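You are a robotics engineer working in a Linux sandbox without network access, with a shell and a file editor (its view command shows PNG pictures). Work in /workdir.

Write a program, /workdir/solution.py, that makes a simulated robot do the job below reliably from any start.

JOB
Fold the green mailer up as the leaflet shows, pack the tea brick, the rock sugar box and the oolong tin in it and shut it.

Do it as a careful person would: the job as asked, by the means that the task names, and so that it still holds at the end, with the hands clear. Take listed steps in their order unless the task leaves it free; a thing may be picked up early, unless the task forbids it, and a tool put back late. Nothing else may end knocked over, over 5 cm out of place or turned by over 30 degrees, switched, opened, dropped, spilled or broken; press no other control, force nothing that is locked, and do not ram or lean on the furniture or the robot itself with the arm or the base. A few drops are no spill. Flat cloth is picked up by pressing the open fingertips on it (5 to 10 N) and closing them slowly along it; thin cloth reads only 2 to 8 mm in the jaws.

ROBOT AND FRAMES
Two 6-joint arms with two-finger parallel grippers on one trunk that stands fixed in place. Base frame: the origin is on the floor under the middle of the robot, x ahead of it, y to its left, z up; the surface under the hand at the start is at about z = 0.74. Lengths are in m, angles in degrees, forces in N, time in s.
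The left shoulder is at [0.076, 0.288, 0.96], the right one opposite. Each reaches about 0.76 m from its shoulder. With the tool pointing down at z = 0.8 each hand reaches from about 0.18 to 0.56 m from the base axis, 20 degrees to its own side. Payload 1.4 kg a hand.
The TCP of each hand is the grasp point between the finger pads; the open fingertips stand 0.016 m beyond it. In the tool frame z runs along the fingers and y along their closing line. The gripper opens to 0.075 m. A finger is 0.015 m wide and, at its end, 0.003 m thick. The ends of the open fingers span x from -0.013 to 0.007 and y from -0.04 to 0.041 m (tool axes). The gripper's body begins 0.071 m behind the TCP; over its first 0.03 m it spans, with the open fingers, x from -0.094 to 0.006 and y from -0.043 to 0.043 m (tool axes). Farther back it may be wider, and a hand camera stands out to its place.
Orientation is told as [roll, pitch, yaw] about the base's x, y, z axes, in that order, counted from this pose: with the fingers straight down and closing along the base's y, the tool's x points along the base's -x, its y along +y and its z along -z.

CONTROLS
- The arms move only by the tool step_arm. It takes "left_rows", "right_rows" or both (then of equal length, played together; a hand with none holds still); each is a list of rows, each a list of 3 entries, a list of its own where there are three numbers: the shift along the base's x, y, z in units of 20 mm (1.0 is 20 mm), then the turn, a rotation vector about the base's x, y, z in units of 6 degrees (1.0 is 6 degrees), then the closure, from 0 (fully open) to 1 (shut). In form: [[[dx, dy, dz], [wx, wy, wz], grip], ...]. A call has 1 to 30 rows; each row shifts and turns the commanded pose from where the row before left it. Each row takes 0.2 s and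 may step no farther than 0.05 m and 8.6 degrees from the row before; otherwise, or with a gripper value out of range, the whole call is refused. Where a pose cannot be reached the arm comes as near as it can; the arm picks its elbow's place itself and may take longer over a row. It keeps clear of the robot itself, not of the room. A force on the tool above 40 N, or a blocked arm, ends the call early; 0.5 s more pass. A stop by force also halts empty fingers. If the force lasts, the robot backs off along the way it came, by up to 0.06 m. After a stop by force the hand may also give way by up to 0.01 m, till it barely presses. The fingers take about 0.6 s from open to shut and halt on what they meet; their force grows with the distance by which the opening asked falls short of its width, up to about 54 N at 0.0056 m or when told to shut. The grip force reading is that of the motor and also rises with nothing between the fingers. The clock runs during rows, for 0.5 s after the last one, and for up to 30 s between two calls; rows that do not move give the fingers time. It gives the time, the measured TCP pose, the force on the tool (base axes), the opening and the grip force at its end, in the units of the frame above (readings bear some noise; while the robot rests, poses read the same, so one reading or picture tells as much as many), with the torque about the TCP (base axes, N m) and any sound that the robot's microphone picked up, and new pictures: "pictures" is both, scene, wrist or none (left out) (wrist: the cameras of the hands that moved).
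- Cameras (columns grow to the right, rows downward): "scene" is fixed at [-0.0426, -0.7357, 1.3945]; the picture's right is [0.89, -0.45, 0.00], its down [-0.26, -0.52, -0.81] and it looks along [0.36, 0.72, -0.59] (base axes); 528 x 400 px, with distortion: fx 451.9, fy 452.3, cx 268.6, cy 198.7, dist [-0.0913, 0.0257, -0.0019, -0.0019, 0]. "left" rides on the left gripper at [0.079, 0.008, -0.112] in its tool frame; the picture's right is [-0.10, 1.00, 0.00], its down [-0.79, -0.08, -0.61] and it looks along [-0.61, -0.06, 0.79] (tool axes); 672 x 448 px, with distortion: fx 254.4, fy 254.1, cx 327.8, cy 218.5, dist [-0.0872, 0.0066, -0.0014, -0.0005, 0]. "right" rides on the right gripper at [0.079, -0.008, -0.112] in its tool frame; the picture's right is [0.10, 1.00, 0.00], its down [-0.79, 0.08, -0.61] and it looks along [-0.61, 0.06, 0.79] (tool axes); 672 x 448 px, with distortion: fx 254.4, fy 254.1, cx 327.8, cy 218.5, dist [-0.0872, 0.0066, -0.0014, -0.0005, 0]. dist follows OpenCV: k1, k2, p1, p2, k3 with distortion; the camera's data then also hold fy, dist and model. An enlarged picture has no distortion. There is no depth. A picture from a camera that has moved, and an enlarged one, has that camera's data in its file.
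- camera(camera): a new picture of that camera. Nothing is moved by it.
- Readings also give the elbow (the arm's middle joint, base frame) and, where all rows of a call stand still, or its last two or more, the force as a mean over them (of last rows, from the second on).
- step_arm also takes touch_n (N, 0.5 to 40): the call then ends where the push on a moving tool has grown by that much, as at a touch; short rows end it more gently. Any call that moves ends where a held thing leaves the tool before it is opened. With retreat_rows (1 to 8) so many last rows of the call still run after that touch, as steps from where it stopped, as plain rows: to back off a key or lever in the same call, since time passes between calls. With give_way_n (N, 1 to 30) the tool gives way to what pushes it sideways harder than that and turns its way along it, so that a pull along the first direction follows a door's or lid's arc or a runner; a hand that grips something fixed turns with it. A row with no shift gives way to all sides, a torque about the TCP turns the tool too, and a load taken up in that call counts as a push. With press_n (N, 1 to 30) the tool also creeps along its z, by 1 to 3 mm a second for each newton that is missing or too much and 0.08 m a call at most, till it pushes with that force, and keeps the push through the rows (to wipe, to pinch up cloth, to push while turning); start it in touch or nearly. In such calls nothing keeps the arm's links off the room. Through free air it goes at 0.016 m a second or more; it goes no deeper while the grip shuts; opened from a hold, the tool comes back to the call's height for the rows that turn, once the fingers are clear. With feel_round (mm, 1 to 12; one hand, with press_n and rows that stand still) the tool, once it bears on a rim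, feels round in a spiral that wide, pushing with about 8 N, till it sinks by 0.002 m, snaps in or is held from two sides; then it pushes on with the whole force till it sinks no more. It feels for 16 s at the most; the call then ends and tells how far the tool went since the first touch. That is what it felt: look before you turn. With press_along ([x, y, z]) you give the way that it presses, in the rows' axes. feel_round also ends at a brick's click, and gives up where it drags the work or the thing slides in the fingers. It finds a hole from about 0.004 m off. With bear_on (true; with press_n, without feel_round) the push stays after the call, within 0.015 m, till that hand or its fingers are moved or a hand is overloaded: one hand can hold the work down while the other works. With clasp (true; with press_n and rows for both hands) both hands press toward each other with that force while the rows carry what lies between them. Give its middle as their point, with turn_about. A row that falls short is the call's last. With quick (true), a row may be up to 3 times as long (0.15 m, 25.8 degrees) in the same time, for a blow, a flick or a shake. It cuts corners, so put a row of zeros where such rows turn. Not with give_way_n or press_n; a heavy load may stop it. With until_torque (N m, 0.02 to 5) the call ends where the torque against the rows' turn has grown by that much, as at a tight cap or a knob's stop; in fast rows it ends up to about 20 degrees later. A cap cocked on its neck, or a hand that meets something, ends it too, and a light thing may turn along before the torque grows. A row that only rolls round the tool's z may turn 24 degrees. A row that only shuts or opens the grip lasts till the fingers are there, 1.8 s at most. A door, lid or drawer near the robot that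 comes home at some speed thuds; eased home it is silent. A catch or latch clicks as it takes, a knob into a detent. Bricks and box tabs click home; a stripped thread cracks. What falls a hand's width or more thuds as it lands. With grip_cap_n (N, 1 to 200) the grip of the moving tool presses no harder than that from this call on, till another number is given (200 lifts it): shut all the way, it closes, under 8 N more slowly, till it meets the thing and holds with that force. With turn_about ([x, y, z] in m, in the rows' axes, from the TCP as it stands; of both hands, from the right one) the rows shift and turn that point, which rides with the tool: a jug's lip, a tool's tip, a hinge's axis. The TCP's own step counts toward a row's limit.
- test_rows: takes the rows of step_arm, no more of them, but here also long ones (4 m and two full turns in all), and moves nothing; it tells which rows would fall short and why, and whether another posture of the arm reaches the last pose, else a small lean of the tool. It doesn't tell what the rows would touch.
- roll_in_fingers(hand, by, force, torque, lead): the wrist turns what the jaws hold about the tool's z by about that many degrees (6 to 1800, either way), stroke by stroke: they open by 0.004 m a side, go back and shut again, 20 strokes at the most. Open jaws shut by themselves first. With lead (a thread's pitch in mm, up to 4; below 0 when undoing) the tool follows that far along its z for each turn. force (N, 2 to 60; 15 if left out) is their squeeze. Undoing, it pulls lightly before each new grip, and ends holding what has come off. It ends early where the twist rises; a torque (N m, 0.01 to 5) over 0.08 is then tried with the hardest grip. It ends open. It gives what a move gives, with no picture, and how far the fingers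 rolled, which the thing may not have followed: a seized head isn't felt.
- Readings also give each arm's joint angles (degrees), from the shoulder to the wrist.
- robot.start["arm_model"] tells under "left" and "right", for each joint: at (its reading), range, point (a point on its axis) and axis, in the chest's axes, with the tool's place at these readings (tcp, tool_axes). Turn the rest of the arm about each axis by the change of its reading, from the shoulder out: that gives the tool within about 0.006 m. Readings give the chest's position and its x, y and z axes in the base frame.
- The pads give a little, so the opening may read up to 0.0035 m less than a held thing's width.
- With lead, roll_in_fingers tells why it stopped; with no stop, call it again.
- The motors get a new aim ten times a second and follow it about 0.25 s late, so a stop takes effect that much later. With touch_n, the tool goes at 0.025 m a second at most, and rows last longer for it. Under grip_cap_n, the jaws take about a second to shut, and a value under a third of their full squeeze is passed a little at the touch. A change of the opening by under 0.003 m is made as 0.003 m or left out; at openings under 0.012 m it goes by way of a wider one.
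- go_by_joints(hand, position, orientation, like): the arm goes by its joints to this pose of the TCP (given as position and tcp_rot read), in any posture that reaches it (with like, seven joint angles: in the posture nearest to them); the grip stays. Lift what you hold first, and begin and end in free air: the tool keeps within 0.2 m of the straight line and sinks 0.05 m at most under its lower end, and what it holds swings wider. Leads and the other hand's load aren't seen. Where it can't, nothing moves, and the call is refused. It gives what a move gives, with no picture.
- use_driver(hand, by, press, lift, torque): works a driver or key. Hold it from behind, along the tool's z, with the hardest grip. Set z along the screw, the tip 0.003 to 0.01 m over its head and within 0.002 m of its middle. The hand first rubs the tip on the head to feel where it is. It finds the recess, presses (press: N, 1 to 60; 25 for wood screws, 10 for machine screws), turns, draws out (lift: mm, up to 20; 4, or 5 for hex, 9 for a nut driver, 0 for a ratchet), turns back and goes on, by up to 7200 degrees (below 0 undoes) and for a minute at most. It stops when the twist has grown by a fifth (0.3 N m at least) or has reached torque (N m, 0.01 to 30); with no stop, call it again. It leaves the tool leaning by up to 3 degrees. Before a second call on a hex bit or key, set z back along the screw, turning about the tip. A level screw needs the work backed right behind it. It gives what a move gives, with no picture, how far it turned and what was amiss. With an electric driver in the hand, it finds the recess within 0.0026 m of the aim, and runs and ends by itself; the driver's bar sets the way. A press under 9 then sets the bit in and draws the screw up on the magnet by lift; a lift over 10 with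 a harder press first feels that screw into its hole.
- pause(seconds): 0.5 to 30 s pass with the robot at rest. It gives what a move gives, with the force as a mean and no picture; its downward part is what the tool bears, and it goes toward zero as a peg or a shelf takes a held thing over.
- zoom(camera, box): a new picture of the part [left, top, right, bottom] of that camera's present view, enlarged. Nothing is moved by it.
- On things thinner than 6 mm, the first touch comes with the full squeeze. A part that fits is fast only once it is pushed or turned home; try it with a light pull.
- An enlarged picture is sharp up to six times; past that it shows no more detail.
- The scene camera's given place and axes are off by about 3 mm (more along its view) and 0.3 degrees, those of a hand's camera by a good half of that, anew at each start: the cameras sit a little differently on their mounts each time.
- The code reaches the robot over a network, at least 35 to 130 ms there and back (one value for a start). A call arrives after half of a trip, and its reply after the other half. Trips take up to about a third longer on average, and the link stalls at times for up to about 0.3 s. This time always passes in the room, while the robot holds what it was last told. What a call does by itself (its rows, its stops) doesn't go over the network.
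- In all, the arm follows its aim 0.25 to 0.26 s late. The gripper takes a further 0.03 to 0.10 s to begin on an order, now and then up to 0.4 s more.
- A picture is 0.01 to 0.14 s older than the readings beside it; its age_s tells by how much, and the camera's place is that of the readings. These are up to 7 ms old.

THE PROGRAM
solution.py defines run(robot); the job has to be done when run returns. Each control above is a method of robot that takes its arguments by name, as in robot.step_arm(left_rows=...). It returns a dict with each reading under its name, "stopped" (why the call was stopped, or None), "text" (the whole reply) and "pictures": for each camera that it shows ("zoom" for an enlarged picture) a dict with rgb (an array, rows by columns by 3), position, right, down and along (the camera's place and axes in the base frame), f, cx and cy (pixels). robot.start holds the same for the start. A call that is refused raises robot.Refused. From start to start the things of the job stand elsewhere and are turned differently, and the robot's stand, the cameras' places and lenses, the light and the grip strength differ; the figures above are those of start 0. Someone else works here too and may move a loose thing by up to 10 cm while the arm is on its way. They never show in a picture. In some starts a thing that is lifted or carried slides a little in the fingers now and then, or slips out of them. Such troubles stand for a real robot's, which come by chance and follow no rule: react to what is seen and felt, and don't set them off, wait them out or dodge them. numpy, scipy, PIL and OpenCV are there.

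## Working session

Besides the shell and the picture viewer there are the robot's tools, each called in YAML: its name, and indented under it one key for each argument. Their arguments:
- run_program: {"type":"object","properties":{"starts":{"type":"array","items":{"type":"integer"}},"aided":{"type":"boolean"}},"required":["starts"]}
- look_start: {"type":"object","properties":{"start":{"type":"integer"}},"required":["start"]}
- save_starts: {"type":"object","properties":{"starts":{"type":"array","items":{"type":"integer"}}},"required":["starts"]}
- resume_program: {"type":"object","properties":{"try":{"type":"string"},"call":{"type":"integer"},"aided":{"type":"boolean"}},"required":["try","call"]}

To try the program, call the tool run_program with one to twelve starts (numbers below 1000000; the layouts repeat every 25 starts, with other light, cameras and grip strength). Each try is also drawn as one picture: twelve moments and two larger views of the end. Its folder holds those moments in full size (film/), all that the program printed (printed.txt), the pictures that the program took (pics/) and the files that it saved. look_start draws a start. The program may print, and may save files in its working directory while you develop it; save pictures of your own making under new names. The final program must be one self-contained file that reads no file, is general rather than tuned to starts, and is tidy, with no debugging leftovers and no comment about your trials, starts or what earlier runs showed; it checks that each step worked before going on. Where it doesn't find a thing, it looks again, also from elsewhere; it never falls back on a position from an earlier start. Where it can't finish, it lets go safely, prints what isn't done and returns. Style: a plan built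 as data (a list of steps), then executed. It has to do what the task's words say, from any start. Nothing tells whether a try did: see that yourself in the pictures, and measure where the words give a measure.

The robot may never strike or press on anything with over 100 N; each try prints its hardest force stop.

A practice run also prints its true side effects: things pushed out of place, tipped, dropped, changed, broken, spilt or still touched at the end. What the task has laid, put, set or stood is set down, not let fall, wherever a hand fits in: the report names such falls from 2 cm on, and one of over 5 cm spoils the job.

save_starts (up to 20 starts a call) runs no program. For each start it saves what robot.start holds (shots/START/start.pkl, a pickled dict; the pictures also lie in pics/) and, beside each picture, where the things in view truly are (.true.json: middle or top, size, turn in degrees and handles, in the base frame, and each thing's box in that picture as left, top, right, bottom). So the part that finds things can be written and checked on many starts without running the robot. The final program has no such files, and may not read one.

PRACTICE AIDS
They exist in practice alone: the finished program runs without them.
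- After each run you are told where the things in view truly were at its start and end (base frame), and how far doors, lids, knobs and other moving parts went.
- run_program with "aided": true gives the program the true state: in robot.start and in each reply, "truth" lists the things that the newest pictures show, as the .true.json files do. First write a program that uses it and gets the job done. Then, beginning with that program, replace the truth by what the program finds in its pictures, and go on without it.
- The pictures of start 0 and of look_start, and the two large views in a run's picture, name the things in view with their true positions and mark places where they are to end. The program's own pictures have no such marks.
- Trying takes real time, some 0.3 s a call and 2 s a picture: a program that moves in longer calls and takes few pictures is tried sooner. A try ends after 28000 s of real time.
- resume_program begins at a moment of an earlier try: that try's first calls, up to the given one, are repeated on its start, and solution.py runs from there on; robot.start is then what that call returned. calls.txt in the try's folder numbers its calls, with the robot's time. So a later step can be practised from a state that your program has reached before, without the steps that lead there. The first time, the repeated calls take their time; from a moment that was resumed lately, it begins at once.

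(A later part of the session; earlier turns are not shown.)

```bash
cd /workdir && cat src/a_geom.py src/b_rig.py
```

```text
"""Fold the green mailer, pack the tea brick, the rock sugar box and the oolong tin, and shut it.

Lengths are in mm, angles in degrees, forces in N. A pose is a 4 x 4 matrix in the base frame.
"""
import copy
from collections import namedtuple
from itertools import product

import cv2
import numpy as np
from scipy import ndimage
from scipy.optimize import least_squares
from scipy.spatial import cKDTree

TABLE = 740.0
HANDS = ("left", "right")
SIDE = {"left": 1, "right": -1}


class Trouble(Exception):
    """A step did not come out as it should."""


# ---------------------------------------------------------------- geometry

DOWN = np.diag([-1.0, 1.0, -1.0])


def turn(vector):
    return cv2.Rodrigues(np.radians(np.asarray(vector, float)))[0]


def turn_of(R):
    skew = np.array([R[2, 1] - R[1, 2], R[0, 2] - R[2, 0], R[1, 0] - R[0, 1]]) / 2
    sine, cosine = np.linalg.norm(skew), (np.trace(R) - 1) / 2
    if cosine < -0.99:
        return np.degrees(cv2.Rodrigues(np.ascontiguousarray(R))[0].ravel())
    return np.degrees(skew * np.arctan2(sine, cosine) / max(sine, 1e-12))


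def rx(angle):
    return turn([angle, 0, 0])


def ry(angle):
    return turn([0, angle, 0])


def rz(angle):
    return turn([0, 0, angle])


def sin(angle):
    return np.sin(np.radians(angle))


def cos(angle):
    return np.cos(np.radians(angle))


def heading(vector):
    return np.degrees(np.arctan2(vector[1], vector[0]))


def wrap(angle, period=360):
    return (angle + period / 2) % period - period / 2


def pose(position=(0, 0, 0), R=np.eye(3)):
    T = np.eye(4)
    T[:3, :3], T[:3, 3] = R, position
    return T


def inverse(T):
    return pose(-T[:3, :3].T @ T[:3, 3], T[:3, :3].T)


def apply(T, points):
    return np.asarray(points, float) @ T[:3, :3].T + T[:3, 3]


def about(point, R):
    """The motion that turns by R round the point."""
    return pose(point - R @ point, R)


def blend(A, B, share):
    R = turn(share * turn_of(B[:3, :3] @ A[:3, :3].T)) @ A[:3, :3]
    return pose(A[:3, 3] + share * (B[:3, 3] - A[:3, 3]), R)


def gap(A, B):
    """Distance and angle between two poses."""
    return np.linalg.norm(A[:3, 3] - B[:3, 3]), np.linalg.norm(turn_of(A[:3, :3] @ B[:3, :3].T))


def span(start, end, step):
    return np.linspace(start, end, int(np.ceil(abs(end - start) / step)) + 1)


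# ---------------------------------------------------------------- arm kinematics

JOINT_LOW = np.array([-148, -88, 2, -88, 2, -118.0])
JOINT_HIGH = np.array([173, 118, 175, 88, 178, 118.0])
JOINT_SPRING = np.array([80, 80, 80, 10, 10, 10.0])      # N m per radian
JOINT_STICK = np.array([0.08, 0.33, 0.25, 0.2, 0.15, 0.12])  # lag that friction leaves
TIP = pose([-1, 0, 16])                                   # between the fingertips, from the TCP
FULL_OPEN = 75.0


def links(hand, q):
    """Frames of the six joints and of the TCP."""
    s = SIDE[hand]
    frames = [pose([60, 300 * s, 960], rz(-s * q[0]))]
    for step in (pose([20, 0, 0], ry(q[1])), pose([0, 0, 264], ry(q[2] - 90)),
                 pose([245, 0, 60], ry(q[3] - 90)), pose([0, 0, -74], rx(s * (q[4] - 90))),
                 pose(R=rz(s * q[5])), pose([-44, 0, -166.3], DOWN)):
        frames.append(frames[-1] @ step)
    return frames


def joints_for(hand, tcp):
    """Joint angles for a TCP pose, and the room they leave to the limits (below 0: out of reach)."""
    s = SIDE[hand]
    wrist = apply(tcp, [-44, 0, -166.3]) - [60, 300 * s, 960]
    swing = heading(wrist)
    M = rz(-swing) @ tcp[:3, :3] @ DOWN
    pitch = heading([M[2, 2], M[0, 2]])
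    out = np.hypot(wrist[0], wrist[1]) - 20 + 74 * sin(pitch)
    up = wrist[2] + 74 * cos(pitch)
    upper, fore, reach = 264, np.hypot(245, 60), np.hypot(out, up)
    bend = np.degrees(np.arccos(np.clip((reach ** 2 - upper ** 2 - fore ** 2) / (2 * upper * fore), -1, 1)))
    shoulder = heading([up, out]) - heading([upper + fore * cos(bend), fore * sin(bend)])
    elbow = bend + heading([245, 60])
    q = np.array([-s * swing, shoulder, elbow, pitch + 180 - shoulder - elbow,
                  90 - s * np.degrees(np.arcsin(np.clip(M[1, 2], -1, 1))), s * heading([M[1, 1], M[1, 0]])])
    return q, min((q - JOINT_LOW).min(), (JOINT_HIGH - q).min(), (upper + fore - reach) / 2)


def deflection(hand, q, point, force):
    """How far beyond q the joints must aim for the tool to push with this force at this point."""
    s, frames = SIDE[hand], links(hand, q)
    axes = np.array([F[:3, k] * sign for F, k, sign in zip(frames, (2, 1, 1, 1, 0, 2), (-s, 1, 1, 1, s, s))])
    arms = (point - np.array([F[:3, 3] for F in frames[:6]])) / 1000
    return np.degrees(np.cross(axes, arms) @ force / JOINT_SPRING)


# ---------------------------------------------------------------- the grippers' shape, from between the fingertips

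def slab(*sections):
    """Corners of a convex part, from its cross-sections (z, least x, most x, least y, most y)."""
    return np.array([(x, y, z) for z, x0, x1, y0, y1 in sections for x in (x0, x1) for y in (y0, y1)], float)


def filled(corners):
    points = [a + share * (b - a) for a in corners for b in corners for share in np.linspace(0, 0.5, 5)]
    _, first = np.unique(np.round(np.array(points) / 16), axis=0, return_index=True)
    return np.vstack([corners, np.array(points)[first]])


FINGER = [slab((0, -6, 6, 0, 2.5), (-26, -27, 6, 0, 7), (-53, -49, 7, 0, 15)),
          slab((-53, -49, 7, 0, 15), (-73, -95, 8, 0, 22), (-86, -95, 8, 0, 24))]
PALM = [slab((-86, -99, 9, -43, 43), (-109, -99, 9, -43, 43)), slab((-109, -72, -12, -30, 30), (-215, -72, -12, -30, 30)),
        slab((-120, -12, 105, -22, 22), (-155, -12, 105, -22, 22))]
FINGER_POINTS, PALM_POINTS = (np.vstack([filled(part) for part in parts]) for parts in (FINGER, PALM))
CAMERA_PLACE, CAMERA_TILT = np.array([80, 0, -128]), 17
CUBE = slab((-1, -1, 1, -1, 1), (1, -1, 1, -1, 1))


def jaws(finger, opening):
    return [(finger + [0, opening / 2, 0]) * [1, s, 1] for s in (1, -1)]


def tool(roll=0, pitch=0, yaw=0):
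    """The tool's axes, turned by yaw about the upright, then leant by pitch about y and by roll about x."""
    return rx(roll) @ ry(pitch) @ rz(yaw) @ DOWN


def looking_at(target, axes, distance):
    """The fingertip pose from which the hand's camera has the target in the free part of its picture."""
    sight = np.array([-sin(CAMERA_TILT), 0, cos(CAMERA_TILT)])
    return pose(target - axes @ (CAMERA_PLACE + distance * sight), axes)


# ---------------------------------------------------------------- the arms

OPEN, SHUT = 0.0, 1.0
# A fingertip pose, the force to exert, the closure, and where along the closing line the force acts.
Way = namedtuple("Way", "tip push grip touch", defaults=((0, 0, 0), None, 0))


def closure(opening):
    return float(np.clip(1 - opening / FULL_OPEN, OPEN, SHUT))


class Hand:
    """One arm. Its poses are the true ones of the point between the fingertips."""

    def __init__(self, name, reply):
        self.name, self.side = name, SIDE[name]
        self.offset, self.mount = np.zeros(6), np.eye(4)
        self.read(reply)
        self.eye = inverse(self.reading) @ camera_pose(reply["pictures"][name])
        self.restart(closure(self.opening))

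    def read(self, reply):
        roll, pitch, yaw = reply[self.name + "_tcp_rot"]
        self.reading = pose(1000 * np.array(reply[self.name + "_position"]), rz(yaw) @ ry(pitch) @ rx(roll) @ DOWN)
        self.q = joints_for(self.name, self.reading)[0]
        self.opening = 1000 * reply[self.name + "_gripper_width"]

    def restart(self, grip):
        """Go on from where the arm stands, as the robot does after a stop."""
        self.command, self.way = self.reading, Way(self.tip, np.zeros(3), grip)
        self.goal, self.lean, self.trim = self.q + self.offset, np.zeros(6), np.zeros(3)

    @property
    def aim(self):
        return self.way.tip

    @property
    def tip(self):
        return self.tip_at(self.q + self.offset)

    def tip_at(self, q):
        return links(self.name, q)[-1] @ TIP

    def joints(self, tip):
        return joints_for(self.name, tip @ inverse(TIP))[0]

    def room(self, tip):
        """How far the arm is from its limits, and its wrist from the robot's body, at this pose."""
        wrist = apply(tip, [-43, 0, -182])
        return min(joints_for(self.name, tip @ inverse(TIP))[1],
                   max(wrist[0] - 205, abs(wrist[1]) - 330) / 3)

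    def points(self, tip, opening=None):
        """Points all over the gripper."""
        opening = self.opening if opening is None else opening
        return apply(tip, np.vstack(jaws(FINGER_POINTS, opening) + [PALM_POINTS]))

    def parts(self):
        """Corners of the convex parts of the gripper, and of the arm behind it."""
        frames = links(self.name, self.q + self.offset)
        gripper = [jaw for part in FINGER for jaw in jaws(part, self.opening)] + PALM
        arm = [np.vstack([apply(F, CUBE * 42) for F in frames[k:k + 2]]) for k in (1, 2, 3)]
        return [apply(self.tip, part) for part in gripper] + arm

    def row(self, way):
        """The row for step_arm. It aims beyond the pose by what friction and the push take from the soft joints."""
        q = self.joints(pose(self.trim) @ way.tip)
        self.lean = np.clip(self.lean + (q - self.goal) / 0.1, -1, 1)
        self.goal, self.way = q, way
        bent = deflection(self.name, q, apply(way.tip, [0, way.touch, 0]), way.push)
        before = self.command
        self.command = links(self.name, q - self.offset + self.lean * JOINT_STICK + bent)[-1]
        return [((self.command - before)[:3, 3] / 20).tolist(),
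                (turn_of(self.command[:3, :3] @ before[:3, :3].T) / 6).tolist(), float(way.grip)]

    def complete(self, ways):
        """The ways with every push and grip filled in, after the present one."""
        out = [self.way]
        for way in ways if isinstance(ways, list) else [ways]:
            way = way if isinstance(way, Way) else Way(way)
            out.append(way._replace(push=np.array(way.push, float), grip=out[-1].grip if way.grip is None else way.grip))
        return out


class Rig:
    """Both arms and the cameras."""

    def __init__(self, robot):
        self.robot = robot
        self.left, self.right = self.hands = [Hand(name, robot.start) for name in HANDS]
        self.obstacles = np.zeros((0, 3))
        self.clicks = 0

    def other(self, hand):
        return self.right if hand is self.left else self.left

    def note(self, reply):
        for hand in self.hands:
            hand.read(reply)
        self.clicks += str(reply.get("heard")).count("click")

    def move(self, paths, pace=30, rest=0, may_stop=False, **options):
        """Take the hands through their ways in step, pace mm a row. Gives the reason if the robot stopped."""
        paths = {hand: hand.complete(ways) for hand, ways in paths.items()}
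        count = max(map(len, paths.values()))
        paths = {hand: ways + ways[-1:] * (count - len(ways)) for hand, ways in paths.items()}
        steps = []
        for k in range(1, count):
            legs = {hand: ways[k - 1:k + 1] for hand, ways in paths.items()}
            rows = max(max(np.divide(gap(a.tip, b.tip), (pace, 5.5))) + np.linalg.norm(b.push - a.push) / 5
                       for a, b in legs.values())
            for share in np.linspace(0, 1, max(1, int(np.ceil(rows - 0.15))) + 1)[1:]:
                steps.append({hand: Way(blend(a.tip, b.tip, share), a.push + share * (b.push - a.push), b.grip,
                                        b.touch or a.touch) for hand, (a, b) in legs.items()})
        steps += steps[-1:] * rest
        if min(hand.room(way.tip) for step in steps for hand, way in step.items()) < 0:
            raise Trouble("a pose is out of reach")
        for first in range(0, len(steps), 30):
            rows = {hand.name + "_rows": [hand.row(step[hand]) for step in steps[first:first + 30]] for hand in paths}
            stop = self.send(rows, options)
            if stop:
                for hand in paths:
                    hand.restart(hand.way.grip)
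                if may_stop:
                    return stop
                raise Trouble(f"the arm stopped: {stop}")
        return None

    def send(self, rows, options):
        try:
            reply = self.robot.step_arm(pictures="none", **rows, **options)
        except self.robot.Refused as refusal:
            return str(refusal)
        self.note(reply)
        return reply["stopped"] or next((str(value) for key, value in reply.items() if "reach" in key), None)

    def settle(self, *hands, within=0.9):
        """In free air: take up what the soft joints leave, till the fingertips are at their aim."""
        for _ in range(3):
            off = [hand for hand in hands if gap(hand.tip, hand.aim)[0] > within]
            if not off:
                return
            for hand in off:
                hand.trim = np.clip(hand.trim + 0.8 * (hand.aim - hand.tip)[:3, 3], -6, 6)
            self.move({hand: hand.aim for hand in off}, rest=1)

    def set_grip(self, hand, grip, cap=200):
        rows = int(np.ceil(abs(grip - hand.way.grip) * (3 if cap == 200 else 5)))
        return self.move({hand: hand.way._replace(grip=grip)}, rest=rows, may_stop=True, grip_cap_n=cap)

    def travel(self, hand, goal, grip=None, load=np.zeros((0, 3))):
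        """Go through free air: up, across and down, no higher than it takes to keep clear of everything."""
        if hand.room(goal) < 0:
            raise Trouble("a pose is out of reach")
        other = self.other(hand)
        things = cKDTree(np.vstack([self.obstacles, other.points(other.tip)]))
        opening = max(hand.opening, 0 if grip is None else FULL_OPEN * (1 - grip))

        def clearance(tip):
            points = np.vstack([hand.points(tip, opening), apply(tip, load)])
            apart = np.linalg.norm(apply(tip, [-43, 0, -140]) - apply(other.aim, [-43, 0, -140])) - 125
            return min(things.query(points, distance_upper_bound=60)[0].min(), points[:, 2].min() - TABLE, apart)

        def raised(tip, level):
            choices = [pose([*tip[:2, 3], level], ry(pitch) @ tip[:3, :3]) for pitch in (0, -15, -30, -45)]
            return tip if tip[2, 3] >= level else next((high for high in choices if hand.room(high) > 5), choices[0])

        needed = np.array([clearance(hand.aim) - 4, 28, clearance(goal) - 4]).clip(max=28)
        routes = []
        for level in TABLE + np.array([0, 50, 90, 140, 200, 260, 310]):
            a, b = raised(hand.aim, level), raised(goal, level)
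            qa, qb = hand.joints(a), hand.joints(b)
            across = [hand.tip_at(qa + s * (qb - qa)) for s in span(0, 1, 4 / (abs(qb - qa).max() + 4))]
            legs = [[blend(p, q, s) for s in span(0, 1, 25 / (gap(p, q)[0] + 25))] for p, q in ((hand.aim, a), (b, goal))]
            if min(hand.room(tip) for tip in across + legs[0] + legs[1]) < 0:
                continue
            shares = np.linspace(0, 1, len(across))
            wanted = np.minimum(28, np.minimum(needed[0] + 120 * shares, needed[2] + 120 * shares[::-1]))
            spare = min(min(clearance(tip) - need for tip, need in zip(across, wanted)),
                        *(clearance(tip) - need for leg, need in zip(legs, needed[::2]) for tip in leg))
            routes.append((min(spare, 0), -level, [a, a] + across[1:] + [b, goal]))
            if spare >= 0:
                break
        if not routes or max(routes)[0] < -14:
            raise Trouble(f"the {hand.name} hand has no free way")
        route = max(routes)[2]
        self.move({hand: [route[0]] + [Way(tip, grip=grip) for tip in route[1:]]}, pace=36, rest=1,
                  **({} if grip is None else {"grip_cap_n": 200}))

    def view(self, hand=None, doubt=(1.5, 0.3)):
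        """A picture from this hand's camera, or from the scene camera, with the arms in it masked."""
        camera = hand.name if hand else "scene"
        picture = self.robot.camera(camera=camera)["pictures"][camera]
        where = camera_pose(picture)
        if hand:
            hand.q = joints_for(hand.name, where @ inverse(hand.eye))[0]
            where = hand.tip @ inverse(TIP) @ hand.eye @ hand.mount
        view = View(picture, where, doubt if hand else (4, 0.3))
        for arm in self.hands:
            view.hide(arm.parts()[:5] if arm is hand else arm.parts())
        return view
```

```bash
cd /workdir && cat src/j_close.py src/z_plan.py dev/hooks.py; ls runs/049_start1 runs/048_start1
```

```text
# ---------------------------------------------------------------- shutting the lid

WINGS = [f"{side} wing" for side in HANDS]
LID_HINGE, FLAP_HINGE = 116.6, 231.6


def wing_grip(mailer, side):
    """Jaws over the wing's upper corner, leaning outward so that their heel clears the lid."""
    frame = mailer.frame(f"{side} wing")
    out, up = -SIDE[side] * frame[:3, 0], frame[:3, 1]
    axes = np.array([out, np.cross(-up, out), -up]).T @ ry(-44)
    return pose(apply(frame, [-SIDE[side] * 107, LID_HINGE + 82, CARD / 2]), axes)


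def tuck_wings(job, attempt):
    """Turn both wings in, and tip the lid forward by them till they stand between the side walls."""
    rig, mailer = job.rig, job.mailer

    def gripped(hand, wing, lid):
        trial = mailer.folded({f"{hand.name} wing": wing, "lid": lid})
        return Way(wing_grip(trial, hand.name), (0, 0, -min(4, 125 / (82 * sin(max(lid, 0)) + 19))))

    for hand in rig.hands:
        rig.travel(hand, wing_grip(mailer, hand.name) @ pose([0, 0, -55]), closure(32))
    rig.settle(*rig.hands)
    rig.move({hand: wing_grip(mailer, hand.name) for hand in rig.hands}, pace=15)
    rig.move({hand: hand.way._replace(grip=SHUT) for hand in rig.hands}, rest=3, grip_cap_n=CARD_GRIP)
    tell('gripped %s' % [h.opening for h in rig.hands])
    rig.move({hand: [gripped(hand, wing, mailer["lid"]) for wing in np.linspace(mailer[f"{hand.name} wing"], 98, 20)]
              for hand in rig.hands}, rest=2)
    tell('turned'); snap('turned')
    rig.move({hand: [gripped(hand, np.interp(lid, [20, 36], [98, 95]), lid) for lid in span(mailer["lid"], 36, 3)]
              for hand in rig.hands}, rest=2)
    tell('carried'); snap('carried')
    job.believe(mailer.folded({"lid": 36, **dict.fromkeys(WINGS, 92)}))
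    hand, helper, up = rig.right, rig.left, job.mailer.frame("lid")[:3, 1]

    def leave_wing(hand):
        rig.move({hand: Way(hand.aim, grip=closure(20))}, rest=1)
        rig.move({hand: [pose(40 * up) @ hand.aim, pose(40 * up + [0, 45 * hand.side, 10]) @ hand.aim]}, pace=15)

    def pressed(lid):
        return on_lid(job, hand, lid, 85, np.clip((lid - 31) / 6, 0, 1) * np.array([-2 * cos(lid), 0, -6]))

    rig.move({helper: Way(helper.aim, (0, 0, -4))})
    leave_wing(hand)
    tell('one left')
    rig.travel(hand, pressed(22).tip, SHUT)
    rig.move({hand: [pressed(31), pressed(38)]}, pace=8, rest=1)
    tell('taken over'); snap('over')
    leave_wing(helper)
    job.stand_back(helper)
    tell('both left')
    rig.move({hand: [pressed(lid) for lid in span(38, 88, 5)]}, pace=12, rest=2)
    tell('lid down'); snap('liddown')
    rig.move({hand: [hand.aim] + [on_lid(job, hand, lid, 85) for lid in span(80, 30, 10)]}, pace=12, rest=2)
    tell('lid free')
    job.believe(job.mailer.folded({"lid": 50}))
    job.stand_back()
    job.look(unsure={"lid": (25, 90), **dict.fromkeys(WINGS, (50, 92))}, shift=10)


def on_lid(job, hand, lid, out, push=(0, 0, 0), aside=25, pitch=6):
    """Shut fingertips on the lid's top, this far out from its hinge."""
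    crease = Crease(job, f"{hand.name} wall")
    point = apply(job.mailer.folded({"lid": lid}).frame("lid"), [-hand.side * aside, LID_HINGE + out, -2 * cos(lid)])
    return crease.way(crease.local(point), 25, pitch, 90, push=push)


def on_flap(job, hand, lid, flap, share=1, lift=0):
    """Shut fingertips on the flap's outer face, with the push that its crease takes and a pull along it."""
    crease, frame = Crease(job, f"{hand.name} wall"), job.mailer.folded({"lid": lid, "flap": flap}).frame("flap")
    point = apply(frame, [-hand.side * 22, FLAP_HINGE + 33, -2.5 * sin(min(flap, 90))])
    force = share * 0.9 * crease_moment(flap, 0) / 33 * frame[:3, 2] - lift * frame[:3, 1]
    return crease.way(crease.local(point), 12, np.interp(flap, [0, 80], [-15, -35]), 90, push=force @ crease.axes)


def tuck_flap(job, attempt):
    """Bend the flap over the front wall, raise the lid by it till its edge is past the wall, and draw it down inside."""
    rig = job.rig
    hand, helper, start = rig.right, rig.left, job.mailer["lid"]
    holder = on_lid(job, helper, 85, 11, aside=18, pitch=2).tip
    hold_down(rig, helper, Way(holder), 18)
    tell('held')
    rig.travel(hand, on_flap(job, hand, start - 8, 0).tip, SHUT)

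    def follow(states):
        ways = [on_flap(job, hand, *state) for state in states]
        rig.move({hand: ways, helper: [Way(holder, (-0.7 * way.push[0], 0, -18)) for way in ways]}, pace=8, rest=1)
        tell('%s %s' % (states[-1], (hand.tip - hand.aim)[:3, 3]))

    follow([(lid, 0) for lid in span(start - 8, 89, 8)] + [(88, flap) for flap in span(0, 30, 8)] + [(86, 45), (85, 55), (82, 68)])
    snap('anvil')
    follow([(77, 78, 1, 2), (72, 86, 1, 4), (66, 94, 1, 4)])
    follow([(60, 102, 1, 4), (55, 110, 1, 3), (54, 116, 1, 1)])
    snap('past')
    follow([(60, 114, 1, -2), (66, 109, 1, -3), (70, 104, 0.8, -3)])
    snap('in')
    follow([(70, 98, 0, 0), (70, 75, 0, 0)])
    rig.travel(hand, on_lid(job, hand, 55, 100, pitch=-32).tip)
    tell('above')
    rig.move({hand: [on_lid(job, hand, lid, 100, (0, 0, -np.interp(lid, [60, 70, 90], [0, 6, 12])), pitch=-32) for lid in span(55, 90, 5)]}, pace=10, rest=2)
    tell('shut')
    for h in rig.hands:
        let_up(rig, h)
    job.believe(job.mailer.folded({"lid": 90, "flap": 90}))
    job.stand_back()
    snap('end')
    job.look(unsure={"lid": (50, 92)}, shift=10)


# ---------------------------------------------------------------- the plan

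Step = namedtuple("Step", "what action settings", defaults=({},))
TRIES = 3

# roll, pitch and yaw of the tool, the camera's distance, and how far beyond the blank's middle it looks
FIRST_LOOKS = [(5, -15, 0, 380, 0), (10, 12, 0, 260, -60), (48, 0, 0, 340, -20), (-12, -20, -35, 290, 50),
               (25, 0, 65, 290, 0), (30, -10, -70, 280, 0)]

SECOND_LOOKS = [(50, -12, 0, 220, -40), (55, 0, 0, 300, 40), (20, -12, 0, 200, 20), (-25, -15, 0, 240, -60),
                (0, -32, 0, 260, 80), (0, 5, 0, 210, -60), (15, -15, 80, 240, 0), (15, -5, -80, 240, 0)]

PLAN = [
    Step("find the flat mailer", find_blank),
    Step("gauge the arms", gauge_arms, dict(postures=FIRST_LOOKS)),
    Step("lay the blank straight", lay_blank),
    Step("gauge the arms at the work spot", gauge_arms, dict(postures=SECOND_LOOKS)),
    Step("start the front crease", pinch_front),
    Step("start the back crease", tilt_base),
    Step("stand the back wall up", stand_wall, dict(wall="back", peak=147, least=72)),
    Step("stand the front wall up", stand_wall, dict(wall="front", peak=155, least=83)),
    Step("turn the front to the robot", face_robot),
    *[Step(f"fold the {side} {end} ear in", fold_ear, dict(side=side, end=end)) for side in HANDS for end in ("back", "front")],
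    Step("square the back wall", lambda job, attempt: None),
    *[Step(f"roll the {side} side wall over", roll_side, dict(side=side)) for side in HANDS[::-1]],
    Step("press the side walls home", press_side, dict(side="right")),
    Step("set the box straight", face_robot),
    Step("tuck the lid's wings in", tuck_wings),
    Step("tuck the flap in", tuck_flap),
]


def perform(job, step):
    for attempt in range(TRIES):
        try:
            step.action(job, attempt, **step.settings)
            return True
        except Trouble as trouble:
            print(f"{step.what}: {trouble}")
    return False


def run(robot):
    job = Job(robot)
    for k, step in enumerate(PLAN):
        if not perform(job, step):
            print("Not done:", "; ".join(later.what for later in PLAN[k:]))
            return


# ================================================================ DEV HOOKS
import pickle, base64, time, traceback
from PIL import Image
np.set_printoptions(precision=1, suppress=True, linewidth=200)
TN = {'front': 'front wall', 'back': 'back wall', 'lid': 'lid', 'flap': 'tuck flap'}
for _s in ('left', 'right'):
    TN.update({_s + ' front ear': _s + ' front ear', _s + ' back ear': _s + ' back ear', _s + ' wall': _s + ' outer wall',
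               _s + ' top': _s + ' wall top', _s + ' inner': _s + ' inner wall', _s + ' wing': _s + ' lid wing'})
SHORT = {n: ''.join(w[0] for w in n.split()).upper() if ' ' in n else n[:2] for n in TN}
for _s in 'lr': SHORT[('left' if _s == 'l' else 'right') + ' wing'] = _s.upper() + 'G'


class Spy:
    def __init__(s, robot, n):
        s.r, s.n, s.start, s.Refused, s.T, s.fresh = robot, n, robot.start, robot.Refused, {}, set()
        s.take(robot.start)

    def take(s, rep):
        s.last = rep
        t = rep.get('truth') or []
        t = t['things'] if isinstance(t, dict) else t
        s.fresh = {x['name'].replace('green mailer ', '') for x in t}
        s.T.update({x['name'].replace('green mailer ', ''): x for x in t})

    def __getattr__(s, name):
        def call(**kw):
            s.n += 1
            rep = getattr(s.r, name)(**kw)
            s.take(rep)
            x = [f'{k}: {v}' for k, v in rep.items() if ('reach' in k or k == 'stopped') and v]
            x += [l for l in rep.get('text', '').split('\n') if any(w in l for w in ('click', 'sound', 'heard', 'thud', 'crack'))]
            if x: print(f'  #{s.n}', *[y[:110] for y in x])
            return rep
        return call


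def angs(m): return ' '.join(f'{SHORT[n]}={m[n]:.0f}' for n in TN if abs(m[n]) > .9)
def where(m): return f'@{m.pose[0,3]:.1f},{m.pose[1,3]:.1f},{m.yaw:.1f}'


def true_mailer():
    T = SPY.T
    m = copy.deepcopy(JOB.mailer)
    if 'green mailer' in T:
        g = T['green mailer']
        m.pose = pose([g['centre'][0] * 1e3, g['centre'][1] * 1e3, TABLE], rz(g['yaw']))
        m.tilt = g['tilt']
    for n, t in TN.items():
        if t in T: m[n] = T[t]['now']
    return m


def tell(tag=''):
    if 'green mailer' in SPY.T:
        m = true_mailer()
        stale = [SHORT[n] for n, t in TN.items() if t not in SPY.fresh]
        print(f'#{SPY.n} {tag} T{where(m)} t{m.tilt} {angs(m)}', ('~' + ','.join(stale)) if 0 < len(stale) < 7 else '~' * bool(stale))
    else:
        print(f'#{SPY.n} {tag}')


def snap(name, half=170, at=(0, 0, 30)):
    sc = SPY.camera(camera='scene')['pictures']['scene'] if 'scene' not in CAMS else CAMS['scene']
    CAMS['scene'] = sc
    v = View(sc, camera_pose(sc), (1, 1)); p = apply(JOB.mailer.level(), at); u = v.pixels(p)
    h = half * sc['f'] / np.linalg.norm(p - v.pose[:3, 3])
    r = SPY.zoom(camera='scene', box=[int(max(0, u[0] - h)), int(max(0, u[1] - h * .75)), int(min(528, u[0] + h)), int(min(400, u[1] + h * .75))])
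    Image.fromarray(np.clip(r['pictures']['zoom']['rgb'] * 1.3, 0, 255).astype(np.uint8)).save(name + '.png')


def wsnap(hand, name, box=(148, 20, 508, 260)):
    r = SPY.zoom(camera=hand.name, box=list(box))
    Image.fromarray(np.clip(r['pictures']['zoom']['rgb'] * 1.3, 0, 255).astype(np.uint8)).save(name + '.png')


CAMS = {}
USE_TRUTH = False
_look, _solve = Job.look, solve_arms


def solve_arms(rounds):
    r = _solve(rounds); print('arms', *[v[0] for v in r[0].values()], 'misfit %.2f' % r[2], len(rounds[-1][1])); return r


def dev_look(self, *a, **k):
    if 'MOCK' in globals():
        for n, (lo, hi) in (k.get('unsure') or {}).items(): self.mailer[n] = (lo + hi) / 2 if not lo <= self.mailer[n] <= hi or self.mailer[n] == 0 else self.mailer[n]
        for n in ('front', 'back'):
            if self.mailer[n] > 70: self.mailer[n] = 88
        return self.believe(self.mailer)
    before = copy.deepcopy(self.mailer)
    log = []
    view = self.rig.view
    self.rig.view = lambda *b, **c: log.append(view(*b, **c)) or log[-1]
    try:
        fit = _look(self, *a, **k)
    except Trouble:
        if not USE_TRUTH: raise
        fit = None; print('LOOK FAILED')
    finally:
        del self.rig.view
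        t = true_mailer() if 'green mailer' in SPY.T else None
        pickle.dump(dict(before=vars(before), args=(k.get('unsure'), k.get('shift', 4)), truth=t and vars(t), views=[(v.picture, v.pose, v.doubt, v.blind > 0) for v in log]), open(f'look{SPY.n}.pkl', 'wb'))
    if t and fit:
        m = fit.mailer
        bad = ' '.join(f'{SHORT[n]}:{m[n]:.0f}/{t[n]:.0f}' for n in TN if abs(m[n] - t[n]) > 3 or n in (k.get('unsure') or {}))
        print(f'#{SPY.n} look s{fit.support} m{fit.misfit:.2f} d', (m.pose - t.pose)[:2, 3], '%.1f' % wrap(m.yaw - t.yaw), bad)
    if USE_TRUTH:
        if fit and np.linalg.norm((fit.mailer.pose - t.pose)[:2, 3]) < 20: t.pose = fit.mailer.pose
        self.believe(t)
    return fit


Job.look = dev_look


def freeze(job, k):
    d = {key: v for key, v in vars(job).items() if key not in ('rig', 'mailer', 'rounds')}
    return dict(k=k, n=SPY.n, job=d, mailer=vars(job.mailer), hands=[dict(vars(h), way=tuple(h.way)) for h in job.rig.hands],
                rounds=[(b, [tuple(s) for s in ss]) for b, ss in job.rounds], T=SPY.T)


def run(robot):
    global SPY, JOB
    st = pickle.loads(base64.b64decode(RESUME)) if RESUME else None
    SPY = Spy(robot, st['n'] if st else 0)
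    if st:
        fake = dict(position=[0, 0, 0], right=[1, 0, 0], down=[0, 1, 0], along=[0, 0, 1])
        SPY.start = dict(SPY.pause(seconds=0.5), pictures=dict(left=fake, right=fake))
    JOB = job = Job(SPY)
    first = 0
    if st:
        first = st['k']; vars(job).update(st['job']); vars(job.mailer).update(st['mailer'])
        for h, d in zip(job.rig.hands, st['hands']): vars(h).update(d, way=Way(*d['way']))
        job.rounds = [(b, [Sighting(*s) for s in ss]) for b, ss in st['rounds']]
        SPY.T = st['T'] | SPY.T
        job.believe(job.mailer)
    if 'patch' in globals(): patch(job)
    for k, step in list(enumerate(PLAN))[first:LAST]:
        t0 = time.process_time()
        try:
            ok = perform(job, step)
        except Exception:
            print(traceback.format_exc()[-700:]); ok = False
        tell(f'[{k}] {step.what} ({time.process_time() - t0:.0f}s) {where(job.mailer)} {angs(job.mailer)} |')
        if not ok:
            print('FAILED at', k, step.what); break
        pickle.dump(freeze(job, k + 1), open(f'st{k + 1}.pkl', 'wb'))
runs/048_start1:
calls.txt
carried.png
film
film.png
look438.pkl
pics
printed.txt
solution.py
st18.pkl
turned.png

runs/049_start1:
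calls.txt
carried.png
film
film.png
liddown.png
look470.pkl
over.png
pics
printed.txt
solution.py
st19.pkl
turned.png
```

```bash
cd /workdir && cat src/c_box.py src/d_look.py src/e_job.py
```

```text
# ---------------------------------------------------------------- the mailer
# Its frame: origin under the middle of the base, x to the right side wall, y to the lid.

CARD = 2.7
HALF_LENGTH, HALF_WIDTH, HEIGHT = 98.0, 58.8, 58.4
Panel = namedtuple("Panel", "name parent hinge axis outline")


def cut_panels():
    """The panels of the flat blank. In an outline, the edge that leaves a corner (x, y, 0) is a crease."""
    def both_halves(half):
        mirrored = [(-x, y) + tuple(before[2:]) for (x, y, *_), before in zip(half[::-1], half[-2::-1] + [(0, 0, 0)])]
        return half + mirrored

    panels = [
        Panel("base", None, (0, 0), (0, 0), [(98, -59, 0), (98, 58.6, 0), (-98, 58.6, 0), (-98, -59, 0)]),
        Panel("front", "base", (0, -59), (-1, 0),
              both_halves([(0, -107), (7, -109.5), (10.5, -117.6), (95, -117.6, 0), (96, -59, 0)])),
        Panel("back", "base", (0, 58.6), (1, 0), [(96, 58.6, 0), (96, 116.6, 0), (-96, 116.6, 0), (-96, 58.6, 0)]),
        Panel("lid", "back", (0, 116.6), (1, 0), [(88, 116.6, 0), (88, 231.6, 0), (-88, 231.6, 0), (-88, 116.6, 0)]),
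        Panel("flap", "lid", (0, 231.6), (1, 0),
              both_halves([(83.3, 231.6), (83.3, 262), (80, 273), (72, 281.5), (60.5, 284.3), (0, 284.3)])),
    ]
    right_side = [
        Panel("front ear", "front", (96, 0), (0, -1),
              [(96, -116), (125.5, -114), (150.6, -99.5), (150.6, -66), (147, -63), (96, -62.5, 0)]),
        Panel("back ear", "back", (96, 0), (0, -1),
              [(96, 62.5), (147, 63), (150.8, 66), (150.8, 99), (126.5, 113), (96, 115, 0)]),
        Panel("wall", "base", (98, 0), (0, -1), [(98, -60.5), (156.6, -60.5, 0), (156.6, 60.5), (98, 60.5, 0)]),
        Panel("top", "wall", (156.6, 0), (0, -1), [(156.6, -57), (163, -56.6, 0), (163, 56.6), (156.6, 57, 0)]),
        Panel("inner", "top", (163, 0), (0, -1),
              [(163, -56.6), (220.7, -53.3), (220.7, -42), (224.3, -40), (224.3, -23), (220.7, -21), (220.7, 21),
               (224.3, 23), (224.3, 40), (220.7, 42), (220.7, 53.3), (163, 56.6, 0)]),
        Panel("wing", "lid", (88, 0), (0, -1),
              [(88, 118), (93.8, 120.3), (105.5, 126), (113, 131.7), (127, 149), (137.3, 168.3), (137.3, 208.3),
               (88, 225.7, 0)]),
    ]
    shared = {p.name for p in panels}
    for side, s in (("right", 1), ("left", -1)):
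        for p in right_side:
            panels.append(Panel(f"{side} {p.name}", p.parent if p.parent in shared else f"{side} {p.parent}",
                                (s * p.hinge[0], 0), (0, -s), [(s * c[0],) + c[1:] for c in p.outline]))
    return panels


PANELS = cut_panels()
INDEX = {p.name: i for i, p in enumerate(PANELS)}
MAP_CORNER = np.array([-240, -130])


def chart_panels():
    """A 1 mm map of the blank (panel number + 1), points along all edges, and which crease moves which panel."""
    chart = np.zeros((430, 480), np.uint8)
    moves = np.zeros((len(PANELS), len(PANELS)))
    edges = []
    for i, p in enumerate(PANELS):
        corners = np.array([c[:2] for c in p.outline], float)
        cv2.fillPoly(chart, [np.round((corners - MAP_CORNER) * 8).astype(np.int32)], i + 1, shift=3)
        if p.parent:
            moves[i] = moves[INDEX[p.parent]]
            moves[i, i] = 1
        winding = np.sign(cv2.contourArea(corners.astype(np.float32), True))
        for corner, a, b in zip(p.outline, corners, np.roll(corners, -1, 0)):
            length = np.linalg.norm(b - a)
            for d in np.arange(3, length - 2, 4) if length > 9 else ():
                along = (b - a) / length
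                edges.append([i, len(corner) == 2, *(a + d * along), winding * along[1], -winding * along[0]])
    return chart, moves, np.array(edges)


CHART, MOVES, EDGES = chart_panels()
EDGE_PANEL, EDGE_IS_CUT = EDGES[:, 0].astype(int), EDGES[:, 1] > 0


def panel_at(points):
    """The number of the panel at these points of the flat blank, -1 beside it."""
    cell = np.round(np.clip(points[..., :2] - MAP_CORNER, 0, [479, 429])).astype(int)
    return CHART[cell[..., 1], cell[..., 0]].astype(int) - 1


class Mailer:
    """Where the mailer lies and how far each crease is folded."""

    def __init__(self, where):
        self.pose = where
        self.angles = np.zeros(len(PANELS))

    def __getitem__(self, name):
        return self.angles[INDEX[name]]

    def __setitem__(self, name, angle):
        self.angles[INDEX[name]] = angle

    def folded(self, angles):
        """A copy with these creases at other angles."""
        other = copy.deepcopy(self)
        for name, angle in angles.items():
            other[name] = angle
        return other

    def frame(self, name):
        return self.frames()[INDEX[name]]

    @property
    def yaw(self):
        return heading(self.pose[:, 0])

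    def level(self):
        """Its frame with the base flat on the table."""
        return pose([*self.pose[:2, 3], TABLE], rz(self.yaw))

    def frames(self):
        """For each panel, the motion from the flat blank to the base frame."""
        out = [self.pose]
        for p, angle in zip(PANELS[1:], self.angles[1:]):
            out.append(out[INDEX[p.parent]] @ about(np.array([*p.hinge, CARD / 2]), turn(angle * np.array([*p.axis, 0]))))
        return np.array(out)

    def cloud(self):
        """Points spread over all of the card."""
        grid = np.mgrid[-224:225:8, -116:285:8].reshape(2, -1).T
        flat = np.vstack([grid[panel_at(grid) >= 0], EDGES[:, 2:4]])
        frames = self.frames()[np.r_[panel_at(flat[:-len(EDGES)]), EDGE_PANEL]]
        return np.einsum("nij,nj->ni", frames[:, :3, :2], flat) + frames[:, :3, 2] * CARD / 2 + frames[:, :3, 3]


# ---------------------------------------------------------------- pictures

def camera_pose(picture):
    U, _, V = np.linalg.svd(np.array([picture["right"], picture["down"], picture["along"]]).T)
    return pose(np.array(picture["position"]) * 1000, U @ V)


class View:
    """A picture with the place of its camera."""

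    def __init__(self, picture, where, doubt):
        self.picture, self.pose, self.doubt = picture, where, doubt
        self.rgb = cv2.GaussianBlur(picture["rgb"].astype(np.float32), (0, 0), 0.7)
        red, green, blue = np.moveaxis(self.rgb, 2, 0)
        self.green = (green - 0.7 * red - 0.3 * blue) / (self.rgb.mean(2) + 12)
        self.blind = np.zeros(red.shape, np.float32)

    def pixels(self, points):
        c, local = self.picture, apply(inverse(self.pose), points)
        depth = np.maximum(local[..., 2], 1.0)
        x, y = local[..., 0] / depth, local[..., 1] / depth
        if c.get("dist") is not None:
            k1, k2, p1, p2, _ = c["dist"]
            r = np.minimum(x * x + y * y, 3.5)
            k = 1 + k1 * r + k2 * r * r
            x, y = x * k + 2 * p1 * x * y + p2 * (r + 2 * x * x), y * k + p1 * (r + 2 * y * y) + 2 * p2 * x * y
        return np.stack([c["f"] * x + c["cx"], c.get("fy", c["f"]) * y + c["cy"]], -1)

    def hide(self, parts):
        """Mask what these convex parts cover."""
        for corners in parts:
            points = (corners[:, None] + np.linspace(0, 0.5, 3)[:, None, None, None] * (corners - corners[:, None])).reshape(-1, 3)
            points = points[apply(inverse(self.pose), points)[:, 2] > 25]
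            if len(points):
                outline = cv2.convexHull(np.round(self.pixels(points)).clip(-3000, 3000).astype(np.int32))
                cv2.fillConvexPoly(self.blind, outline, 1)
                cv2.polylines(self.blind, [outline], True, 1, 7)

    def read(self, layer, pixels):
        """The layer's values at a 2-D array of pixels; NaN where the camera can't see."""
        grid = pixels.astype(np.float32)
        values = cv2.remap(layer, grid, None, cv2.INTER_LINEAR)
        values[cv2.remap(self.blind, grid, None, cv2.INTER_LINEAR, borderValue=1) > 0] = np.nan
        return values


def nearest_card(frames, eye, points):
    """How far along each sight line (1 is at the point) the first card lies; inf where there is none."""
    R, origin = frames[:, :3, :3], frames[:, :3, 3]
    start = np.einsum("pji,pj->pi", R, eye - origin)[:, None]
    ray = (points - eye) @ R
    share = (CARD / 2 - start[..., 2]) / np.where(abs(ray[..., 2]) < 1e-6, 1e-6, ray[..., 2])
    hit = (panel_at(start + share[..., None] * ray) == np.arange(len(frames))[:, None]) & (share > 0)
    return np.where(hit, share, np.inf).min(0)


def green_borders(mailer, view):
    """Where green should end in the view: at the outline, and at cut edges that show their brown inside."""
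    frames, eye = mailer.frames(), view.pose[:3, 3]
    R, origin = frames[EDGE_PANEL, :3, :3], frames[EDGE_PANEL, :3, 3]
    middle = np.einsum("nij,nj->ni", R[..., :2], EDGES[:, 2:4]) + R[..., 2] * CARD / 2 + origin
    outward = np.einsum("nij,nj->ni", R[..., :2], EDGES[:, 4:6])
    sight = eye - middle
    distance = np.linalg.norm(sight, axis=1)
    face = R[..., 2] * np.sign((sight * R[..., 2]).sum(1))[:, None]
    points = middle + face * CARD / 2
    across = np.cross(np.cross(face, outward), sight)
    across *= (np.sign((across * outward).sum(1)) / (np.linalg.norm(across, axis=1) + 1e-9))[:, None]
    pixel = distance / view.picture["f"]
    brown = EDGE_IS_CUT & (-(across * face).sum(1) * CARD > 1.2 * pixel)
    beyond = nearest_card(frames, eye, points + across * (CARD + 2 * pixel)[:, None])
    within = nearest_card(frames, eye, points - outward * 1.5)
    wide = (across * outward).sum(1) > 0.12
    shown = wide & (within > 1 - 2 / distance) & (np.isinf(beyond) | brown & (beyond > 1 + 1.5 / distance))
    shown &= apply(inverse(view.pose), points)[:, 2] > 40
    points, across = points[shown], across[shown]
    at = view.pixels(points)
    along = view.pixels(points + np.cross(face, outward)[shown]) - at
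    normal = along[:, ::-1] * [1, -1] / (np.linalg.norm(along, axis=1)[:, None] + 1e-9)
    normal *= np.sign(((view.pixels(points + across) - at) * normal).sum(1))[:, None]
    return points, EDGE_PANEL[shown], at, normal


def border_offsets(view, at, normal, reach):
    """For each expected border: how many pixels further out green really ends, and whether that is found or seen."""
    steps = np.arange(-reach - 3, reach + 3.1, 0.5)
    profile = view.read(view.green, at[:, None] + steps[:, None] * normal[:, None])
    drop = np.nan_to_num(-ndimage.gaussian_filter1d(profile, 1.6, axis=1, order=1))
    weighed = np.minimum(drop, 0.04 + 0.2 * drop) * (1 - 0.5 * (steps / (reach + 3)) ** 2)
    k, i = 6 + weighed[:, 6:-6].argmax(1), np.arange(len(at))
    before, peak, after = drop[i, k - 1], drop[i, k], drop[i, k + 1]
    offset = steps[k] + np.clip(0.25 * (before - after) / np.minimum(before - 2 * peak + after, -1e-6), -0.5, 0.5)
    found = (peak > 0.015) & (profile[i, k - 4] > GREEN) & (abs(steps[k]) < reach)
    return offset, found, ~np.isnan(profile[:, len(steps) // 2])


GREEN = 0.17
Fit = namedtuple("Fit", "mailer views spread support misfit")


def fit_mailer(guess, views, pose_doubt, angle_doubt, reaches):
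    """Move the model, and the cameras within their doubt, till its borders lie on those in the pictures."""
    mailer, views, count = copy.deepcopy(guess), [copy.copy(v) for v in views], len(PANELS)
    doubt = np.concatenate([pose_doubt, angle_doubt] + [np.repeat(v.doubt, 3) for v in views]) + 1e-4
    moved = np.zeros(len(doubt))
    for reach in reaches:
        frames = mailer.frames()
        axes = np.array([F[:3, :2] @ p.axis for F, p in zip(frames, PANELS)])
        pivots = np.array([apply(F, [*p.hinge, CARD / 2]) for F, p in zip(frames, PANELS)])
        rows, errors, seen = [np.zeros((0, len(doubt)))], [np.zeros(0)], 0
        for k, view in enumerate(views):
            points, panel, at, normal = green_borders(mailer, view)
            if not len(points):
                continue
            offset, found, visible = border_offsets(view, at, normal, reach)
            seen += visible.sum()
            points, panel, at, normal = points[found], panel[found], at[found], normal[found]
            slope = np.stack([((view.pixels(points + d) - at) * normal).sum(1) for d in np.eye(3)], 1)
            J = np.zeros((len(points), len(doubt)))
            J[:, :3], J[:, 3:6] = slope, np.radians(np.cross(points - mailer.pose[:3, 3], slope))
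            J[:, 6:6 + count] = np.radians(np.einsum("npi,ni->np", np.cross(axes, points[:, None] - pivots), slope)) * MOVES[panel]
            first = 6 + count + 6 * k
            J[:, first:first + 6] = -np.hstack([slope, np.radians(np.cross(points - view.pose[:3, 3], slope))])
            rows.append(J)
            errors.append(offset[found])
        J, error, step = np.vstack(rows), np.concatenate(errors), np.zeros(len(doubt))
        for scale in np.geomspace(reach / 2, max(reach / 8, 0.6), 6):
            weight = 1 / (1 + ((error - J @ step) / scale) ** 2) / (2 * scale) ** 2
            normal_matrix = J.T @ (J * weight[:, None]) + np.diag(doubt ** -2)
            step = np.linalg.solve(normal_matrix, J.T @ (weight * error) - moved / doubt ** 2)
        moved += step
        mailer.pose = pose(mailer.pose[:3, 3] + step[:3], turn(step[3:6]) @ mailer.pose[:3, :3])
        mailer.angles += step[6:6 + count]
        for view, d in zip(views, step[6 + count:].reshape(-1, 6)):
            view.pose = pose(view.pose[:3, 3] + d[:3], turn(d[3:]) @ view.pose[:3, :3])
    left = abs(error - J @ step)
    return Fit(mailer, views, np.linalg.inv(normal_matrix), (left < 1.2).sum(), 1 - (left < 1.2).sum() / max(seen, 1))


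# ---------------------------------------------------------------- finding the mailer, and the arms' own errors

WIDE, NEAR, FINE = (40, 25, 14, 8, 4, 3), (16, 10, 6, 4, 3), (7, 4, 3)
ON_TABLE = np.array([1, 1, 0, 0, 0, 0.5])
STIFF = np.zeros(len(PANELS))
Sighting = namedtuple("Sighting", "hand q camera seen weight")


def search_mailer(mailer, views, reach, turn_reach, angle_doubt=STIFF):
    """Try the places on the table where much of the model falls on green, and give the best fit."""
    own = inverse(mailer.level())
    shape = apply(own, mailer.cloud())[::17]
    places = np.array([(x, y, 0) for x in span(-reach, reach, 18) for y in span(-reach, reach, 18)]) + mailer.level()[:3, 3]
    yaws = mailer.yaw + span(-turn_reach, turn_reach, 9)
    scores = np.zeros((len(yaws), len(places)))
    for view in views:
        bright = view.rgb.mean(2) > 0.45 * np.percentile(view.rgb.mean(2), 80)
        layer = cv2.GaussianBlur(np.where(view.green > GREEN, 1, -1.0 * bright).astype(np.float32), (0, 0), 2)
        for k, yaw in enumerate(yaws):
            scores[k] += np.nansum(view.read(layer, view.pixels(places[:, None] + shape @ rz(yaw).T)), 1)
    fits = []
    for k in np.argsort(-scores.max(1))[:10]:
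        guess = copy.deepcopy(mailer)
        guess.pose = pose(places[scores[k].argmax()], rz(yaws[k])) @ own @ mailer.pose
        fits.append(fit_mailer(guess, views, 15 * ON_TABLE, angle_doubt, WIDE))
        if fits[-1].misfit < 0.15:
            break
    return max(fits, key=merit)


def merit(fit):
    return fit.support * (1 - fit.misfit)


def track_mailer(mailer, views, unsure, shift):
    """Fit from the expected state, trying each unsure crease over its range; search if it has been moved."""
    angle_doubt = np.full(len(PANELS), 1.5)
    mailer = copy.deepcopy(mailer)
    for name, (least, most) in unsure.items():
        mailer[name], angle_doubt[INDEX[name]] = np.clip(mailer[name], least, most), 15
    pose_doubt = shift * ON_TABLE + [0, 0, 0.2, 0.2, 0.2, 0]
    best = fit_mailer(mailer, views, pose_doubt, angle_doubt, WIDE if shift > 8 else NEAR)
    if best.misfit > 0.45:
        best = max(best, search_mailer(mailer, views, 126, 27, angle_doubt), key=merit)
    for name, (least, most) in unsure.items():
        for angle in span(least, most, 14):
            if abs(angle - best.mailer[name]) > 6:
                guess = copy.deepcopy(best.mailer)
                guess[name] = angle
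                fit = fit_mailer(guess, views, pose_doubt, angle_doubt, NEAR)
                best = fit if merit(fit) > merit(best) + 2 else best
    return best


def sight_blank(rig, hand, blank, doubt):
    """Where the flat blank says that this hand's camera is, or None."""
    view = rig.view(hand, doubt)
    fit = fit_mailer(blank, [view], np.zeros(6), STIFF, WIDE)
    if fit.support < 70 or fit.misfit > 0.4:
        return None
    spread = 4 * fit.spread[-6:, -6:] + np.diag([0.3] * 3 + [0.06] * 3) ** 2
    return Sighting(hand.name, hand.q, hand.eye, inverse(blank.pose) @ fit.views[0].pose,
                    np.linalg.cholesky(np.linalg.inv(spread)).T @ np.kron(np.eye(2), blank.pose[:3, :3]))


def solve_arms(rounds):
    """Joint offsets and camera mounts of both arms, and the blank's place in each round (its pose, the sightings)."""
    def unpack(x):
        arms = {name: (p[:6], pose(p[6:9], turn(p[9:]))) for name, p in zip(HANDS, x[:24].reshape(2, 12))}
        return arms, [blank @ pose([a, b, 0], rz(c)) for (blank, _), (a, b, c) in zip(rounds, x[24:].reshape(-1, 3))]

    def errors(x):
        arms, blanks = unpack(x)
        out = []
        for blank, (_, sightings) in zip(blanks, rounds):
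            for s in sightings:
                offset, mount = arms[s.hand]
                camera = inverse(blank) @ links(s.hand, s.q + offset)[-1] @ s.camera @ mount
                out.append(s.weight @ np.r_[(camera - s.seen)[:3, 3], turn_of(camera[:3, :3] @ s.seen[:3, :3].T)])
        return np.concatenate(out + [x / doubt])

    doubt = np.r_[np.tile(np.repeat([3, 1.2, 0.15], [6, 3, 3]), 2), np.full(3 * len(rounds), 30)]
    rough = least_squares(errors, np.zeros(len(doubt)), x_scale=doubt, max_nfev=4)
    best = least_squares(errors, rough.x, x_scale=doubt, loss="soft_l1", f_scale=2.5, max_nfev=8)
    return *unpack(best.x), np.sqrt(np.mean(best.fun[:-len(doubt)][-6 * len(rounds[-1][1]):] ** 2))


# ---------------------------------------------------------------- what is known of the work

class Job:
    def __init__(self, robot):
        self.rig = Rig(robot)
        self.mailer = Mailer(pose([440, 0, TABLE]))
        self.rounds = []
        self.places = {}

    def believe(self, mailer):
        self.mailer = mailer
        self.rig.obstacles = mailer.cloud()

    def look(self, hands=None, unsure=None, shift=4):
        """Bring the model up to date. unsure gives the range of each crease that has been worked on."""
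        views = [self.rig.view(hand) for hand in hands or self.rig.hands] + [self.rig.view()]
        fit = track_mailer(self.mailer, views, unsure or {}, shift)
        if fit.support < 40 or fit.misfit > 0.5:
            raise Trouble("the mailer isn't seen as expected")
        self.believe(fit.mailer)
        return fit

    def stand_back(self, *hands, grip=None):
        """Take these hands up to their own sides, from where they overlook the work."""
        for hand in hands or self.rig.hands:
            post = looking_at(np.array([400, 70 * hand.side, TABLE]), tool(-40 * hand.side), 420)
            self.rig.travel(hand, post, grip)


def find_blank(job, attempt):
    rig = job.rig
    for hand in rig.hands[::-1]:
        target = np.array([430 + 50 * attempt, 60 * hand.side, TABLE])
        rig.travel(hand, looking_at(target, tool(-20 * hand.side, -12), 440), OPEN)
    doubt = (3, 0.5) if job.rounds else (20, 5)
    views = [rig.view()] + [rig.view(hand, doubt) for hand in rig.hands]
    fit = search_mailer(Mailer(pose([440, 0, TABLE])), views, 240, 180)
    if fit.support < 200 or fit.misfit > 0.5:
        raise Trouble("the flat mailer isn't to be seen")
    job.believe(fit.mailer)


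def gauge_arms(job, attempt, postures):
    """Look at the flat blank in many postures: its known outline shows how far the joints' readings are off."""
    rig, sightings = job.rig, []
    if attempt:
        find_blank(job, 0)
    middle = apply(job.mailer.pose, [0, 60, 0])
    for hand in rig.hands:
        job.stand_back(rig.other(hand))
        for roll, pitch, yaw, distance, ahead in postures:
            axes = tool(-roll * hand.side, pitch, yaw * hand.side)
            choices = [looking_at(middle + [ahead - back, aside * hand.side, 0], axes, distance)
                       for back in (0, 50, 100, 150) for aside in (0, 60, 120)]
            for tip in choices:
                if hand.room(tip) > 6 and hand.points(tip)[:, 0].max() < 620:
                    rig.travel(hand, tip)
                    sightings.append(sight_blank(rig, hand, job.mailer, (4, 1) if job.rounds else (20, 5)))
                    break
    sightings = [s for s in sightings if s]
    if min(sum(s.hand == name for s in sightings) for name in HANDS) < 0.6 * len(postures):
        raise Trouble("the blank was lost from sight")
    rounds = job.rounds + [(job.mailer.pose, sightings)]
    arms, blanks, misfit = solve_arms(rounds)
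    if misfit > 4:
        raise Trouble("the blank moved while it was looked at")
    job.rounds = rounds
    for hand in rig.hands:
        goal = hand.goal - hand.offset
        hand.offset, hand.mount = arms[hand.name]
        hand.goal = goal + hand.offset
        hand.way = hand.way._replace(tip=pose(-hand.trim) @ hand.tip_at(hand.goal))
    job.believe(Mailer(blanks[-1]))
```

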